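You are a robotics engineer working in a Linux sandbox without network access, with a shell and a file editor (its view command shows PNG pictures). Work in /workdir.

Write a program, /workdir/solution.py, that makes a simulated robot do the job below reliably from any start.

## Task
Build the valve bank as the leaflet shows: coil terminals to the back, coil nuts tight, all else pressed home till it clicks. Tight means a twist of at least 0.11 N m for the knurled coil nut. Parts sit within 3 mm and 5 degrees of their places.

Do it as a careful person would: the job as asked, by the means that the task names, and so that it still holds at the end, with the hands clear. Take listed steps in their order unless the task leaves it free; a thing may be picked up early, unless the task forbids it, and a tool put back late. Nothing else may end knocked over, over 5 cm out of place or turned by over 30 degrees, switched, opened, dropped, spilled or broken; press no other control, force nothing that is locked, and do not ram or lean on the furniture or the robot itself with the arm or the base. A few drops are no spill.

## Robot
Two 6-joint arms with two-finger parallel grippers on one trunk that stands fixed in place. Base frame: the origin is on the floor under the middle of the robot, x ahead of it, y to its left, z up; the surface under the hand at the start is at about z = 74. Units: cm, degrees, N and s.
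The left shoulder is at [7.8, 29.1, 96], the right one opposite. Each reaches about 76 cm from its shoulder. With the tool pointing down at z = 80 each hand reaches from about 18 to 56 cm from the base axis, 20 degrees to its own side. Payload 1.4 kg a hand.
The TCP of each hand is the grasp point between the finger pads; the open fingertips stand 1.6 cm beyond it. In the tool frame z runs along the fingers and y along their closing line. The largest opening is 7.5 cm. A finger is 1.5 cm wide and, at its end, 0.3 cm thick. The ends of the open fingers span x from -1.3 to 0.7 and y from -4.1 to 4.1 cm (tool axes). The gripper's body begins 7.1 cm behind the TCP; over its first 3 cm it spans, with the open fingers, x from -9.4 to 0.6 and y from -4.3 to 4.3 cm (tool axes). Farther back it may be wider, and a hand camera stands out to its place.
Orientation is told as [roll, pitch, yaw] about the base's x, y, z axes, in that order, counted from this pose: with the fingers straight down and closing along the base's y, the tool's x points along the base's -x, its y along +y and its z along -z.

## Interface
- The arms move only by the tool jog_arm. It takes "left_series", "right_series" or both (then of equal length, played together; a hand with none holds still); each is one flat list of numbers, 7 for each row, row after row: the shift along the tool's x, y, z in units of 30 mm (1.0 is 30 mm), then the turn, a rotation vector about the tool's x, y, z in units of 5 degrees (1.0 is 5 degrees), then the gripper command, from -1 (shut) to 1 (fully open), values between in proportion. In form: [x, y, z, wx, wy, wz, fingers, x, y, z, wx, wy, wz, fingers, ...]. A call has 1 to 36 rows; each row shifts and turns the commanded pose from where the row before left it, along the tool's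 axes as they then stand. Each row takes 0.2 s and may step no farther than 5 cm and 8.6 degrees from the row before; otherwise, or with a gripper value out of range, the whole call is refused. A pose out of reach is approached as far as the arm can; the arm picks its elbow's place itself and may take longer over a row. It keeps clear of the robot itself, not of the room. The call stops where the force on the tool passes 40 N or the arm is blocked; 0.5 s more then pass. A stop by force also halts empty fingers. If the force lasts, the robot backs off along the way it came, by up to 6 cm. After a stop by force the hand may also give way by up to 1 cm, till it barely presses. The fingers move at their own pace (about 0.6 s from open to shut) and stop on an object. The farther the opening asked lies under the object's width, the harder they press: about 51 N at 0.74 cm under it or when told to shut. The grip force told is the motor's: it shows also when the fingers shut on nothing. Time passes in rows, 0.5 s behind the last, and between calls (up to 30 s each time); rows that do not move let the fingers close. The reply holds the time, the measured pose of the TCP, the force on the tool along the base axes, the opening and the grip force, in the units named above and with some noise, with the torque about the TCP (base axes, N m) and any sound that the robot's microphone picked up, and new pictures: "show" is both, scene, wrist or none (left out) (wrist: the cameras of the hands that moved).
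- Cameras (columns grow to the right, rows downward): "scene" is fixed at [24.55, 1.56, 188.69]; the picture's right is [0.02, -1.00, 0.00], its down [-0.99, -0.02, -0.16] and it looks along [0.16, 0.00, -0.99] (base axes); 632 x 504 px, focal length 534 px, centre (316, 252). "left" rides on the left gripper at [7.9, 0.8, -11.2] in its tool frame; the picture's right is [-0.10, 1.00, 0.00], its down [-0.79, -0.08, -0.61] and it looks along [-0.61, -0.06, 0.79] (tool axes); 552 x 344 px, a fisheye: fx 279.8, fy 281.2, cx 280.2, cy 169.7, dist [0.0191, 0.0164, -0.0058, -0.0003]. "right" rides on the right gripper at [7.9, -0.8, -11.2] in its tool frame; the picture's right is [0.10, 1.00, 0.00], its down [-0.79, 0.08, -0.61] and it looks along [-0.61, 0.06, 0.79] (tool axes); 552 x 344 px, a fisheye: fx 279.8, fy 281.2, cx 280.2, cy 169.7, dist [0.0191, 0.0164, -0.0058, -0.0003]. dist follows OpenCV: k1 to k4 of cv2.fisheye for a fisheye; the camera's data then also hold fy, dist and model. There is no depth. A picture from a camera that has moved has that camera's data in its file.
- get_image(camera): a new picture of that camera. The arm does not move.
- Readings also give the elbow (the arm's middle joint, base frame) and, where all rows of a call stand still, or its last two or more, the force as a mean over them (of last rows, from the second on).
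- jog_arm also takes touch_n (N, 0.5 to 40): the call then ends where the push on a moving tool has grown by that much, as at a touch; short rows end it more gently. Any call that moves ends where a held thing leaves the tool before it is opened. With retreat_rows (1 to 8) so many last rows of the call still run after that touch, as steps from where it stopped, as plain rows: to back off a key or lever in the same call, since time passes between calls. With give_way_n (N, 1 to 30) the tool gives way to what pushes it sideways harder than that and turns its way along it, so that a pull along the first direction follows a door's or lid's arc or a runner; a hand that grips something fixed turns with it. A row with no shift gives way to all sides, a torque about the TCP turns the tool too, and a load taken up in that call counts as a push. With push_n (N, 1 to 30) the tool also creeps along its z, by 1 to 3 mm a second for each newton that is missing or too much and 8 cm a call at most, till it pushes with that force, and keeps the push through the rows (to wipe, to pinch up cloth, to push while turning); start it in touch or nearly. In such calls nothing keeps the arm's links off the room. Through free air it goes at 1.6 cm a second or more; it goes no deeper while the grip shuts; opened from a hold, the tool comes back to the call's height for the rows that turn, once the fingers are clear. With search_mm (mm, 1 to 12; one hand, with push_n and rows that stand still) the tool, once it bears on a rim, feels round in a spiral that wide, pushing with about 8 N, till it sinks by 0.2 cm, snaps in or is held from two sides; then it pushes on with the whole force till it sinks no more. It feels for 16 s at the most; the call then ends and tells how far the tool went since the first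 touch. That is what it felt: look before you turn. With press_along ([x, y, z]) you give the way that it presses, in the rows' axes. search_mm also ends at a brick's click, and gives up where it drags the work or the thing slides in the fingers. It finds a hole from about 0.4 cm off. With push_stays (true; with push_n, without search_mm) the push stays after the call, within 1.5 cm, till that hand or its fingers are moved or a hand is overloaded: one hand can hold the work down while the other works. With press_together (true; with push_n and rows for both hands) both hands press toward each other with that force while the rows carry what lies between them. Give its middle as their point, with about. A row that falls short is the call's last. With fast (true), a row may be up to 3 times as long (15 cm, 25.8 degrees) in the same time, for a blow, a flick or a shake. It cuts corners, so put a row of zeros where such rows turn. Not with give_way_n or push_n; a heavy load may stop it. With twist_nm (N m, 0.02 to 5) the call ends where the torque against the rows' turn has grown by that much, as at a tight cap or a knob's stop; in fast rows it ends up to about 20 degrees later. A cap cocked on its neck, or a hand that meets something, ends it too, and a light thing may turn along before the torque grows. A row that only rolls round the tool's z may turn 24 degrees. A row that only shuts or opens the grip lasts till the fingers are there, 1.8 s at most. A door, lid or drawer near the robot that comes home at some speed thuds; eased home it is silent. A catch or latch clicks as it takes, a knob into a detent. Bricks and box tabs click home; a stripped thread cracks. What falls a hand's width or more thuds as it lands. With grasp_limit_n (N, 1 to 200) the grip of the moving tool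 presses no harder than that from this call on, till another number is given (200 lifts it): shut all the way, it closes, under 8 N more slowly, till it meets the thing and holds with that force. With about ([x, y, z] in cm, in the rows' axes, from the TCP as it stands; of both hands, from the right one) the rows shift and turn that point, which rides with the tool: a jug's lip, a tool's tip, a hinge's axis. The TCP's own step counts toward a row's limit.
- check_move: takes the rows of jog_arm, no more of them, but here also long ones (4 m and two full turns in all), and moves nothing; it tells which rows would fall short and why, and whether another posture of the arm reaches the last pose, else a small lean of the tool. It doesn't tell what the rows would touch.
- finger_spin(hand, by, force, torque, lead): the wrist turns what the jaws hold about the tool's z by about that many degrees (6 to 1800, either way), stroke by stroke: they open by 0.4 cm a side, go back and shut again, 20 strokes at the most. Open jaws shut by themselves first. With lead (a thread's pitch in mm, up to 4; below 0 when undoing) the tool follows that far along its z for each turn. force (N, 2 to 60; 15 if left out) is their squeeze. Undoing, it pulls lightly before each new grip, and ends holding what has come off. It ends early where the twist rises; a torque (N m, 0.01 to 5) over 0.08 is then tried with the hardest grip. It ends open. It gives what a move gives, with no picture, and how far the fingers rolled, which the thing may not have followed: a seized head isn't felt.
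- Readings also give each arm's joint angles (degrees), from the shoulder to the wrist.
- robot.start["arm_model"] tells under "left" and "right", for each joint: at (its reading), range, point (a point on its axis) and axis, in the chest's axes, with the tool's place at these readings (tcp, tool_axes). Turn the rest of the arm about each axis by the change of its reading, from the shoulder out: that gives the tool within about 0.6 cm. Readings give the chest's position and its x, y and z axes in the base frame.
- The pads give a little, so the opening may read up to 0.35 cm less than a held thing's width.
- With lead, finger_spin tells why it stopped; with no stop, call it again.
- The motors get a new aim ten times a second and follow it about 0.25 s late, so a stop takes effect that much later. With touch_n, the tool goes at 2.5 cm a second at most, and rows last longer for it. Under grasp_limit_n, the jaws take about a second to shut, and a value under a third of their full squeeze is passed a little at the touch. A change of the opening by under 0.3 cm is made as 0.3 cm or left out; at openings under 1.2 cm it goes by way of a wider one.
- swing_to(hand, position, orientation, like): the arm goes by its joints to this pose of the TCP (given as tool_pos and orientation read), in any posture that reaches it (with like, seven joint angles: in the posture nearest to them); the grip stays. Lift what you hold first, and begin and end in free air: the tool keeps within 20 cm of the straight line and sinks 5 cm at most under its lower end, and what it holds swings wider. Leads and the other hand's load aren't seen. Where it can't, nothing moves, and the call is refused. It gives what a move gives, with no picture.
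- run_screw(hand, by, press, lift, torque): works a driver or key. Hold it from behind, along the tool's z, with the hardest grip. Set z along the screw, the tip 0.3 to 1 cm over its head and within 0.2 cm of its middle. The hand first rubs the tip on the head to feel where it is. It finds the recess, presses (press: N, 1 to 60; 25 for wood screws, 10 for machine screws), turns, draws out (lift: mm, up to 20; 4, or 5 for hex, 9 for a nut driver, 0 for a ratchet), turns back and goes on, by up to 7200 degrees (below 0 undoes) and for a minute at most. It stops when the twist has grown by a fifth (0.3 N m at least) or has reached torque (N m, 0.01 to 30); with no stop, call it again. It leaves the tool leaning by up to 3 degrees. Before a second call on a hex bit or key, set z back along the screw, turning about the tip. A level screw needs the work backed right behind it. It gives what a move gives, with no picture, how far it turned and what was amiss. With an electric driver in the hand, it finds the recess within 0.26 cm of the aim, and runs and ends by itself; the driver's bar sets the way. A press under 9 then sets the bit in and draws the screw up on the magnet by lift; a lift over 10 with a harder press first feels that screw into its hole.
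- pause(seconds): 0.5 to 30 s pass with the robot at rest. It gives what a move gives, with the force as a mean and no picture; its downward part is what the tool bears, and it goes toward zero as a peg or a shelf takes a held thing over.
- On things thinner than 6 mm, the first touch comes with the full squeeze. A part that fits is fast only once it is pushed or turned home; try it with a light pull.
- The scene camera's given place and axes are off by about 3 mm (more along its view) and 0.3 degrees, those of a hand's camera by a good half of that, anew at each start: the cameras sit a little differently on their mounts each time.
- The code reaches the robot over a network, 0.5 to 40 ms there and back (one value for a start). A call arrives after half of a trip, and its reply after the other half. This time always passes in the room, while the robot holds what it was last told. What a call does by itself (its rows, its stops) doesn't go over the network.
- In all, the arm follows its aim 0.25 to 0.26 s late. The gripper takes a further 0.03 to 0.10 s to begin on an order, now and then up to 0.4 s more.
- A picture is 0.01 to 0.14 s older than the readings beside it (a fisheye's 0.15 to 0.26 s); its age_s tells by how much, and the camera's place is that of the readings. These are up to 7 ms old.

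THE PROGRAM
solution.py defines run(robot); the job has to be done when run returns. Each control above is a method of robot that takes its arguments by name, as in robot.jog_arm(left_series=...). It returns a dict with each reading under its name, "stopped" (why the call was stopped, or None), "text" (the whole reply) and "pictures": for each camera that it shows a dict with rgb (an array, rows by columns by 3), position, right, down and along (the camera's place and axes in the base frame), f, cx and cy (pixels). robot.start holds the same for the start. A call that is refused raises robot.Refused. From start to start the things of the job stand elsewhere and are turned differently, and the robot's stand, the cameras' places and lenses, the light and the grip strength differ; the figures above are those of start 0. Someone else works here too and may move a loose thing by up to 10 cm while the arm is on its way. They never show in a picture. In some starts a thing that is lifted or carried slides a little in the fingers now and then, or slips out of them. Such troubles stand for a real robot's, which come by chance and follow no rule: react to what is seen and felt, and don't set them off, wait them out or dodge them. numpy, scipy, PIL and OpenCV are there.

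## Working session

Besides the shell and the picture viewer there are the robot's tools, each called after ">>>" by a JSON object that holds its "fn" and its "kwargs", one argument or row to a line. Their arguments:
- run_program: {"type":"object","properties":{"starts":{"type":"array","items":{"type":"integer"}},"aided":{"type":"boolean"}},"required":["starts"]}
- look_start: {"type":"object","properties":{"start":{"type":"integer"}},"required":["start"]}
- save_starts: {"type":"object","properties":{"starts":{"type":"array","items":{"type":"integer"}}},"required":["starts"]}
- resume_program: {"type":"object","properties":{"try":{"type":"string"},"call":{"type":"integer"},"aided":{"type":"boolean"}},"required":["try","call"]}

Start 0 reads:
time: 0.0
left_tool_pos: [29.2, 15.92, 100.02]
left_orientation: [-0.9, 0.0, -0.7]
left_ft_force: [0.1, -0.8, -1.0]
left_ft_torque: [-0.02, -0.03, -0.03]
left_grip_width: 7.49
left_finger_force: 0.0
left_joint angles: [26.7, 8.0, 0.0, 91.5, 80.1, 89.2, 26.0]
left_elbow: [11.12, 27.4, 122.12]
right_tool_pos: [28.65, -42.03, 96.66]
right_orientation: [0.0, 1.3, -0.8]
right_ft_force: [0.4, -0.5, 0.8]
right_ft_torque: [-0.02, -0.05, -0.02]
right_grip_width: 7.49
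right_finger_force: 0.1
right_joint angles: [-23.8, 6.4, 0.0, 101.1, 73.6, 90.5, -23.0]
right_elbow: [10.49, -32.01, 122.2]
chest position: [0.0, 0.01, 95.98]
chest axes: [[1.0, 0.0, 0.0], [0.0, 1.0, 0.0], [0.0, 0.0, 1.0]]
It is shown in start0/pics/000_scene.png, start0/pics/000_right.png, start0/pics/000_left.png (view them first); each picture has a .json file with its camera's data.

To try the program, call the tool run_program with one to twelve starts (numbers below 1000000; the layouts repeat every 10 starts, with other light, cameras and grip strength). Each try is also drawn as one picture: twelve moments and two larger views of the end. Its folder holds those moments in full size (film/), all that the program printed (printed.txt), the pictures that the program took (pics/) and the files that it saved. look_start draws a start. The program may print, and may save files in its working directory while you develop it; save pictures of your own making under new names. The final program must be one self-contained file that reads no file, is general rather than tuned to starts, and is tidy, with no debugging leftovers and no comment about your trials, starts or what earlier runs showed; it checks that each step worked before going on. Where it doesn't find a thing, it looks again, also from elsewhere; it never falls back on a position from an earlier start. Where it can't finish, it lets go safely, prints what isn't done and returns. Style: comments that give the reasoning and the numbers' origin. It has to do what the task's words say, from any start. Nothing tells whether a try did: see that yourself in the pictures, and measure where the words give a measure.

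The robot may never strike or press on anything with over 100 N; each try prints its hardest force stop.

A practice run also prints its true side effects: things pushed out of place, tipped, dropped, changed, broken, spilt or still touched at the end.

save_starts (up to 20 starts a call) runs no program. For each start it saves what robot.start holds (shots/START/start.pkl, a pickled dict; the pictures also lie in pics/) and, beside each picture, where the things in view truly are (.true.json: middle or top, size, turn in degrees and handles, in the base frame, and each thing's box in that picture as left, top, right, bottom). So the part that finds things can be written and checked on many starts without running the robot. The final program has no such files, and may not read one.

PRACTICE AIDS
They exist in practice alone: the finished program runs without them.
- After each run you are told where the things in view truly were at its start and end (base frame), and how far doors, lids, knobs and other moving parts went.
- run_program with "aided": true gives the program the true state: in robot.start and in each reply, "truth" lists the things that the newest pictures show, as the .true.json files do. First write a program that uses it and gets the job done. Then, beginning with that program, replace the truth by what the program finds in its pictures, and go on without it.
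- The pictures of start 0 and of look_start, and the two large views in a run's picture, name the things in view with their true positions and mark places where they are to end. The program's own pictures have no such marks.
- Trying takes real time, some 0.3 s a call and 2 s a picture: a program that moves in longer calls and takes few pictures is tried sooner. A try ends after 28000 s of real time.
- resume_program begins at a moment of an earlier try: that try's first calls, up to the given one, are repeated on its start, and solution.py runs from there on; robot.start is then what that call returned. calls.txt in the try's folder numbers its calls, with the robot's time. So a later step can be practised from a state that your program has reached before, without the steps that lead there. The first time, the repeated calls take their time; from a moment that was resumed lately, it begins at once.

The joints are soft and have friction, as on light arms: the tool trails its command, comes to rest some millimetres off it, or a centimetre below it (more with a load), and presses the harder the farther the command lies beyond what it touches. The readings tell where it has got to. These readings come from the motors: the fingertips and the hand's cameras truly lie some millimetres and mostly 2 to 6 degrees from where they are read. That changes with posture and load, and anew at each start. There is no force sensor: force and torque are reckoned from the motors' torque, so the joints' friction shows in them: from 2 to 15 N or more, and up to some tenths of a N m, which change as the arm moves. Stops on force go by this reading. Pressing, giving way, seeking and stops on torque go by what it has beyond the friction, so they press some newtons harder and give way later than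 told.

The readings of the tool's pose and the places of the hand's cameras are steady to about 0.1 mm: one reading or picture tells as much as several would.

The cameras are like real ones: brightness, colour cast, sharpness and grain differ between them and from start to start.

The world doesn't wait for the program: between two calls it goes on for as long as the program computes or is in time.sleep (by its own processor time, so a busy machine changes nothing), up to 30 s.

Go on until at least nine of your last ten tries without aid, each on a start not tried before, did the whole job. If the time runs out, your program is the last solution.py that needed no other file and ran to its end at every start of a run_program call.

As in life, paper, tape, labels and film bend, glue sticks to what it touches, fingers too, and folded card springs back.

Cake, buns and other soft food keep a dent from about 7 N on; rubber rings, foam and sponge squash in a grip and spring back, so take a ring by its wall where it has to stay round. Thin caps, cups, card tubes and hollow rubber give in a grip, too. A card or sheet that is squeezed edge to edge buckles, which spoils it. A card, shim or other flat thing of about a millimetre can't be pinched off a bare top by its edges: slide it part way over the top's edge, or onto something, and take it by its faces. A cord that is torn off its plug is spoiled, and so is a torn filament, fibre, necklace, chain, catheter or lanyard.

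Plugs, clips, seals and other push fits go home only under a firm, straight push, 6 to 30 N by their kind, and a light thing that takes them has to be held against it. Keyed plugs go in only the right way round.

```bash
cd /workdir; ls -laR . | head -50; cat start0/pics/*.json; nproc; free -g; python3 -c "import numpy, scipy, cv2, PIL; print(numpy.__version__, scipy.__version__, cv2.__version__, PIL.__version__)"
```

```text
.:
total 16
drwxr-xr-x  4 agent agent 4096 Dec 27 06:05 .
drwxr-xr-x 22 root  root  4096 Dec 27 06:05 ..
drwxr-xr-x  2 agent agent 4096 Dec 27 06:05 pics
drwxr-xr-x  3 agent agent 4096 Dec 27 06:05 start0

./pics:
total 8
drwxr-xr-x 2 agent agent 4096 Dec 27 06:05 .
drwxr-xr-x 4 agent agent 4096 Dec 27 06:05 ..

./start0:
total 12
drwxr-xr-x 3 agent agent 4096 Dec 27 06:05 .
drwxr-xr-x 4 agent agent 4096 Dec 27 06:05 ..
drwxr-xr-x 2 agent agent 4096 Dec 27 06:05 pics

./start0/pics:
total 1144
drwxr-xr-x 2 agent agent   4096 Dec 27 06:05 .
drwxr-xr-x 3 agent agent   4096 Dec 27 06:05 ..
-rw-r--r-- 1 agent agent    270 Jan  1  1970 000_left.json
-rw-r--r-- 1 agent agent 327010 Jan  1  1970 000_left.png
-rw-r--r-- 1 agent agent    271 Jan  1  1970 000_right.json
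-rw-r--r-- 1 agent agent 308338 Jan  1  1970 000_right.png
-rw-r--r-- 1 agent agent    194 Jan  1  1970 000_scene.json
-rw-r--r-- 1 agent agent 510768 Jan  1  1970 000_scene.png
{"position": [21.27, 16.98, 111.25], "right": [0.1085, 0.994, -0.0162], "down": [0.7865, -0.0759, 0.613], "along": [0.608, -0.0793, -0.79], "f": 279.8, "cx": 280.2, "cy": 169.7, "fy": 281.2, "dist": [0.0191, 0.0164, -0.0058, -0.0003], "model": "fisheye", "age_s": 0.241}{"position": [21.04, -42.74, 108.1], "right": [-0.0839, 0.9965, 0.0009], "down": [0.8016, 0.067, 0.5941], "along": [0.592, 0.0506, -0.8043], "f": 279.8, "cx": 280.2, "cy": 169.7, "fy": 281.2, "dist": [0.0191, 0.0164, -0.0058, -0.0003], "model": "fisheye", "age_s": 0.234}{"position": [24.55, 1.56, 188.69], "right": [0.0187, -0.9998, 0.0], "down": [-0.9872, -0.0184, -0.1582], "along": [0.1581, 0.003, -0.9874], "f": 534.4, "cx": 316.0, "cy": 252.0, "age_s": 0.078}2
               total        used        free      shared  buff/cache   available
Mem:               3           0           3           0           0           3
Swap:              0           0           0
2.3.5 1.16.1 4.12.0 12.3.0
```

View /workdir/start0/pics/000_scene.png

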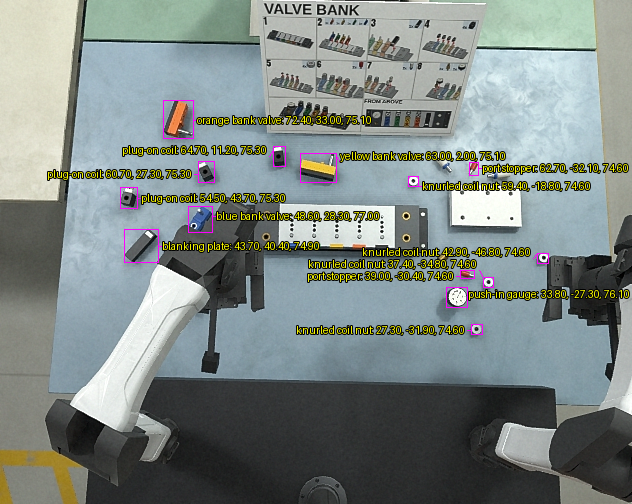

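View /workdir/start0/pics/000_right.png

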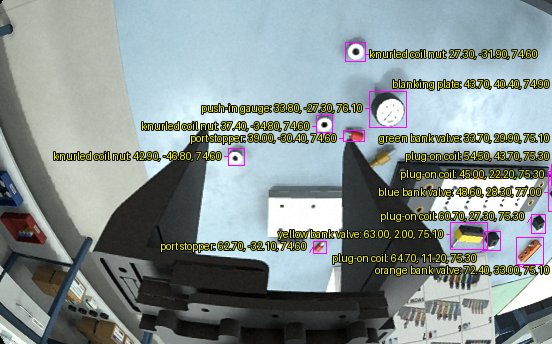

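View /workdir/start0/pics/000_left.png

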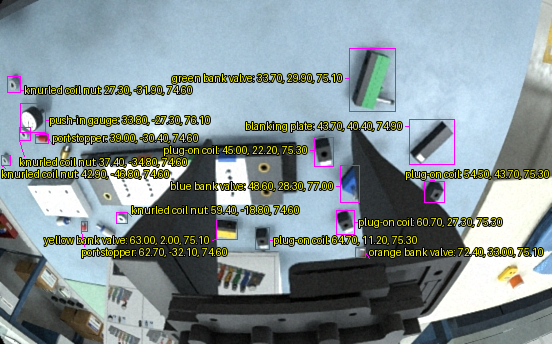

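>>> {"fn": "save_starts", "kwargs": {
  "starts": [0,1,2,3,4,5,6,7,8,9,10,11,12,13,14,15,16,17,18,19]
}}

```text
shots/0: start.pkl, pics/000_scene.true.json, pics/000_right.true.json, pics/000_left.true.json
shots/1: start.pkl, pics/000_scene.true.json, pics/000_right.true.json, pics/000_left.true.json
shots/2: start.pkl, pics/000_scene.true.json, pics/000_right.true.json, pics/000_left.true.json
shots/3: start.pkl, pics/000_scene.true.json, pics/000_right.true.json, pics/000_left.true.json
shots/4: start.pkl, pics/000_scene.true.json, pics/000_right.true.json, pics/000_left.true.json
shots/5: start.pkl, pics/000_scene.true.json, pics/000_right.true.json, pics/000_left.true.json
shots/6: start.pkl, pics/000_scene.true.json, pics/000_right.true.json, pics/000_left.true.json
shots/7: start.pkl, pics/000_scene.true.json, pics/000_right.true.json, pics/000_left.true.json
shots/8: start.pkl, pics/000_scene.true.json, pics/000_right.true.json, pics/000_left.true.json
shots/9: start.pkl, pics/000_scene.true.json, pics/000_right.true.json, pics/000_left.true.json
shots/10: start.pkl, pics/000_scene.true.json, pics/000_right.true.json, pics/000_left.true.json
shots/11: start.pkl, pics/000_scene.true.json, pics/000_right.true.json, pics/000_left.true.json
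shots/12: start.pkl, pics/000_scene.true.json, pics/000_right.true.json, pics/000_left.true.json
shots/13: start.pkl, pics/000_scene.true.json, pics/000_right.true.json, pics/000_left.true.json
shots/14: start.pkl, pics/000_scene.true.json, pics/000_right.true.json, pics/000_left.true.json
shots/15: start.pkl, pics/000_scene.true.json, pics/000_right.true.json, pics/000_left.true.json
shots/16: start.pkl, pics/000_scene.true.json, pics/000_right.true.json, pics/000_left.true.json
shots/17: start.pkl, pics/000_scene.true.json, pics/000_right.true.json, pics/000_left.true.json
shots/18: start.pkl, pics/000_scene.true.json, pics/000_right.true.json, pics/000_left.true.json
shots/19: start.pkl, pics/000_scene.true.json, pics/000_right.true.json, pics/000_left.true.json
```

```bash
cd /workdir; ls -R shots/0; cat shots/0/pics/000_scene.true.json; python3 -c "
import pickle
d=pickle.load(open('shots/0/start.pkl','rb'))
for k,v in d.items():
    if k=='pictures':
        for c,p in v.items():
            print(c,{a:(b if a!='rgb' else b.shape) for a,b in p.items()})
    else: print(k,repr(v))
"
```

```text
shots/0:
pics
start.pkl

shots/0/pics:
000_left.json
000_left.png
000_left.true.json
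000_right.json
000_right.png
000_right.true.json
000_scene.json
000_scene.png
000_scene.true.json
{"time_s": 0.0, "things": [{"name": "plug-on coil", "centre": [54.5, 43.7, 75.3], "size": [2.2, 4.0, 2.6], "yaw": -101.0, "tilt": 0, "foot_top_z": [74.0, 76.6], "box": [120, 187, 137, 208]}, {"name": "plug-on coil", "centre": [45.0, 22.2, 75.3], "size": [2.2, 4.0, 2.6], "yaw": -78.0, "tilt": 0, "foot_top_z": [74.0, 76.6]}, {"name": "plug-on coil", "centre": [60.7, 27.3, 75.3], "size": [2.2, 4.0, 2.6], "yaw": -62.0, "tilt": 0, "foot_top_z": [74.0, 76.6], "box": [198, 161, 214, 182]}, {"name": "plug-on coil", "centre": [64.7, 11.2, 75.3], "size": [2.2, 4.0, 2.6], "yaw": -83.0, "tilt": 0, "foot_top_z": [74.0, 76.6], "box": [273, 146, 285, 166]}, {"name": "blue bank valve", "centre": [48.6, 28.3, 77.0], "size": [2.2, 7.6, 6.0], "yaw": -121.0, "tilt": 0, "foot_top_z": [74.0, 80.0], "box": [188, 206, 212, 232]}, {"name": "green bank valve", "centre": [33.7, 29.9, 75.1], "size": [2.2, 7.6, 6.0], "yaw": -97.0, "tilt": 90, "foot_top_z": [74.0, 76.2]}, {"name": "yellow bank valve", "centre": [63.0, 2.0, 75.1], "size": [2.2, 7.6, 6.0], "yaw": 174.0, "tilt": 90, "foot_top_z": [74.0, 76.2], "box": [300, 153, 336, 182]}, {"name": "orange bank valve", "centre": [72.4, 33.0, 75.1], "size": [2.2, 7.6, 6.0], "yaw": 80.0, "tilt": 90, "foot_top_z": [74.0, 76.2], "box": [163, 100, 193, 138]}, {"name": "knurled coil nut", "centre": [37.4, -34.8, 74.6], "size": [2.1, 2.1, 1.2], "yaw": -1.0, "tilt": 0, "foot_top_z": [74.0, 75.2], "box": [483, 277, 493, 287]}, {"name": "knurled coil nut", "centre": [27.3, -31.9, 74.6], "size": [2.1, 2.1, 1.2], "yaw": -37.0, "tilt": 0, "foot_top_z": [74.0, 75.2], "box": [471, 324, 482, 334]}, {"name": "knurled coil nut", "centre": [59.4, -18.8, 74.6], "size": [2.1, 2.1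, 1.2], "yaw": 147.0, "tilt": 0, "foot_top_z": [74.0, 75.2], "box": [408, 176, 418, 186]}, {"name": "knurled coil nut", "centre": [42.9, -46.8, 74.6], "size": [2.1, 2.1, 1.2], "yaw": -130.0, "tilt": 0, "foot_top_z": [74.0, 75.2], "box": [537, 253, 548, 263]}, {"name": "blanking plate", "centre": [43.7, 40.4, 74.9], "size": [2.2, 7.6, 1.8], "yaw": 51.0, "tilt": 0, "foot_top_z": [74.0, 75.8], "box": [124, 229, 158, 262]}, {"name": "port stopper", "centre": [39.0, -30.4, 74.6], "size": [1.3, 1.3, 2.8], "yaw": -105.0, "tilt": 90, "foot_top_z": [74.0, 75.3], "box": [460, 270, 474, 278]}, {"name": "port stopper", "centre": [62.7, -32.1, 74.6], "size": [1.3, 1.3, 2.8], "yaw": 152.0, "tilt": 90, "foot_top_z": [74.0, 75.3], "box": [469, 162, 478, 175]}, {"name": "push-in gauge", "centre": [33.8, -27.3, 76.1], "size": [3.9, 3.9, 4.2], "yaw": 105.0, "tilt": 0, "foot_top_z": [74.0, 78.2], "box": [446, 287, 467, 307]}]}stopped None
text 'time: 0.0\nleft_tool_pos: [29.2, 15.92, 100.02]\nleft_orientation: [-0.9, 0.0, -0.7]\nleft_ft_force: [0.1, -0.8, -1.0]\nleft_ft_torque: [-0.02, -0.03, -0.03]\nleft_grip_width: 7.49\nleft_finger_force: 0.0\nleft_joint angles: [26.7, 8.0, 0.0, 91.5, 80.1, 89.2, 26.0]\nleft_elbow: [11.12, 27.4, 122.12]\nright_tool_pos: [28.65, -42.03, 96.66]\nright_orientation: [0.0, 1.3, -0.8]\nright_ft_force: [0.4, -0.5, 0.8]\nright_ft_torque: [-0.02, -0.05, -0.02]\nright_grip_width: 7.49\nright_finger_force: 0.1\nright_joint angles: [-23.8, 6.4, 0.0, 101.1, 73.6, 90.5, -23.0]\nright_elbow: [10.49, -32.01, 122.2]\nchest position: [0.0, 0.01, 95.98]\nchest axes: [[1.0, 0.0, 0.0], [0.0, 1.0, 0.0], [0.0, 0.0, 1.0]]'
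time 0.0
left_tool_pos [29.2, 15.92, 100.02]
left_orientation [-0.9, 0.0, -0.7]
left_ft_force [0.1, -0.8, -1.0]
left_ft_torque [-0.02, -0.03, -0.03]
left_grip_width 7.49
left_finger_force 0.0
left_joint angles [26.7, 8.0, 0.0, 91.5, 80.1, 89.2, 26.0]
left_elbow [11.12, 27.4, 122.12]
right_tool_pos [28.65, -42.03, 96.66]
right_orientation [0.0, 1.3, -0.8]
right_ft_force [0.4, -0.5, 0.8]
right_ft_torque [-0.02, -0.05, -0.02]
right_grip_width 7.49
right_finger_force 0.1
right_joint angles [-23.8, 6.4, 0.0, 101.1, 73.6, 90.5, -23.0]
right_elbow [10.49, -32.01, 122.2]
chest position [0.0, 0.01, 95.98]
chest axes [[1.0, 0.0, 0.0], [0.0, 1.0, 0.0], [0.0, 0.0, 1.0]]
scene {'position': array([ 24.55,   1.56, 188.69]), 'right': array([ 0.0187, -0.9998,  0.    ]), 'down': array([-0.9872, -0.0184, -0.1582]), 'along': array([ 0.1581,  0.003 , -0.9874]), 'f': 534.4, 'cx': 316.0, 'cy': 252.0, 'age_s': 0.078, 'rgb': (504, 632, 3)}
right {'position': array([ 21.04, -42.74, 108.1 ]), 'right': array([-8.390e-02,  9.965e-01,  9.000e-04]), 'down': array([0.8016, 0.067 , 0.5941]), 'along': array([ 0.592 ,  0.0506, -0.8043]), 'f': 279.8, 'cx': 280.2, 'cy': 169.7, 'fy': 281.2, 'dist': array([ 0.0191,  0.0164, -0.0058, -0.0003]), 'model': 'fisheye', 'age_s': 0.234, 'rgb': (344, 552, 3)}
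left {'position': array([ 21.27,  16.98, 111.25]), 'right': array([ 0.1085,  0.994 , -0.0162]), 'down': array([ 0.7865, -0.0759,  0.613 ]), 'along': array([ 0.608 , -0.0793, -0.79  ]), 'f': 279.8, 'cx': 280.2, 'cy': 169.7, 'fy': 281.2, 'dist': array([ 0.0191,  0.0164, -0.0058, -0.0003]), 'model': 'fisheye', 'age_s': 0.241, 'rgb': (344, 552, 3)}
arm_model {'left': {'at': [26.68, 8.01, 0.0, 91.47, 80.11, 89.2, 26.01], 'range': [[-148.0, 173.0], [-88.0, 118.0], [0.0, 0.0], [2.0, 175.0], [-88.0, 88.0], [2.0, 178.0], [-118.0, 118.0]], 'point': [[6.0, 30.0, -4.09], [7.79, 29.1, 0.0], [7.79, 29.1, 0.0], [11.07, 27.45, 26.14], [33.55, 16.15, 28.03], [37.13, 14.36, 20.66], [33.6, 16.08, 17.1]], 'axis': [[0.0, 0.0, -1.0], [0.449, 0.8935, 0.0], [0.0, 0.0, 0.0], [0.449, 0.8935, 0.0], [0.449, 0.8935, 0.0], [0.8935, -0.449, 0.0073], [-0.0003, 0.0158, 0.9999]], 'slides': [False, False, False, False, False, False, False], 'tcp': [29.2, 15.92, 4.0], 'tool_axes': [[-0.9999, 0.0118, -0.0004], [0.0118, 0.9998, -0.0158], [0.0003, -0.0158, -0.9999]]}, 'right': {'at': [-23.8, 6.41, 0.0, 101.11, 73.61, 90.52, -22.99], 'range': [[-148.0, 173.0], [-88.0, 118.0], [0.0, 0.0], [2.0, 175.0], [-88.0, 88.0], [2.0, 178.0], [-118.0, 118.0]], 'point': [[6.0, -30.0, -4.09], [7.83, -30.8, 0.0], [7.83, -30.8, 0.0], [10.53, -32.0, 26.23], [33.56, -42.15, 24.58], [37.04, -43.69, 17.1], [33.35, -42.1, 13.65]], 'axis': [[0.0, 0.0, 1.0], [0.4036, 0.9149, 0.0], [0.0, 0.0, 0.0], [0.4036, 0.9149, 0.0], [0.4036, 0.9149, 0.0], [-0.9148, 0.4035, 0.0199], [-0.0218, -0.0003, -0.9998]], 'slides': [False, False, False, False, False, False, False], 'tcp': [28.66, -42.04, 0.65], 'tool_axes': [[-0.9997, 0.0142, 0.0218], [0.0142, 0.9999, -0.0006], [-0.0218, -0.0003, -0.9998]]}}
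```

```bash
cd /workdir; mkdir -p v; python3 -c "
import cv2
for s in range(10):
    im=cv2.imread(f'shots/{s}/pics/000_scene.png')
    cv2.imwrite(f'v/s{s}.png',cv2.resize(im,None,fx=2.5,fy=2.5,interpolation=cv2.INTER_CUBIC))
im=cv2.imread('shots/0/pics/000_scene.png')
cv2.imwrite('v/leaf0.png',cv2.resize(im[0:150,240:500],None,fx=6,fy=6,interpolation=cv2.INTER_CUBIC))
"
```

```text
(no output)
```

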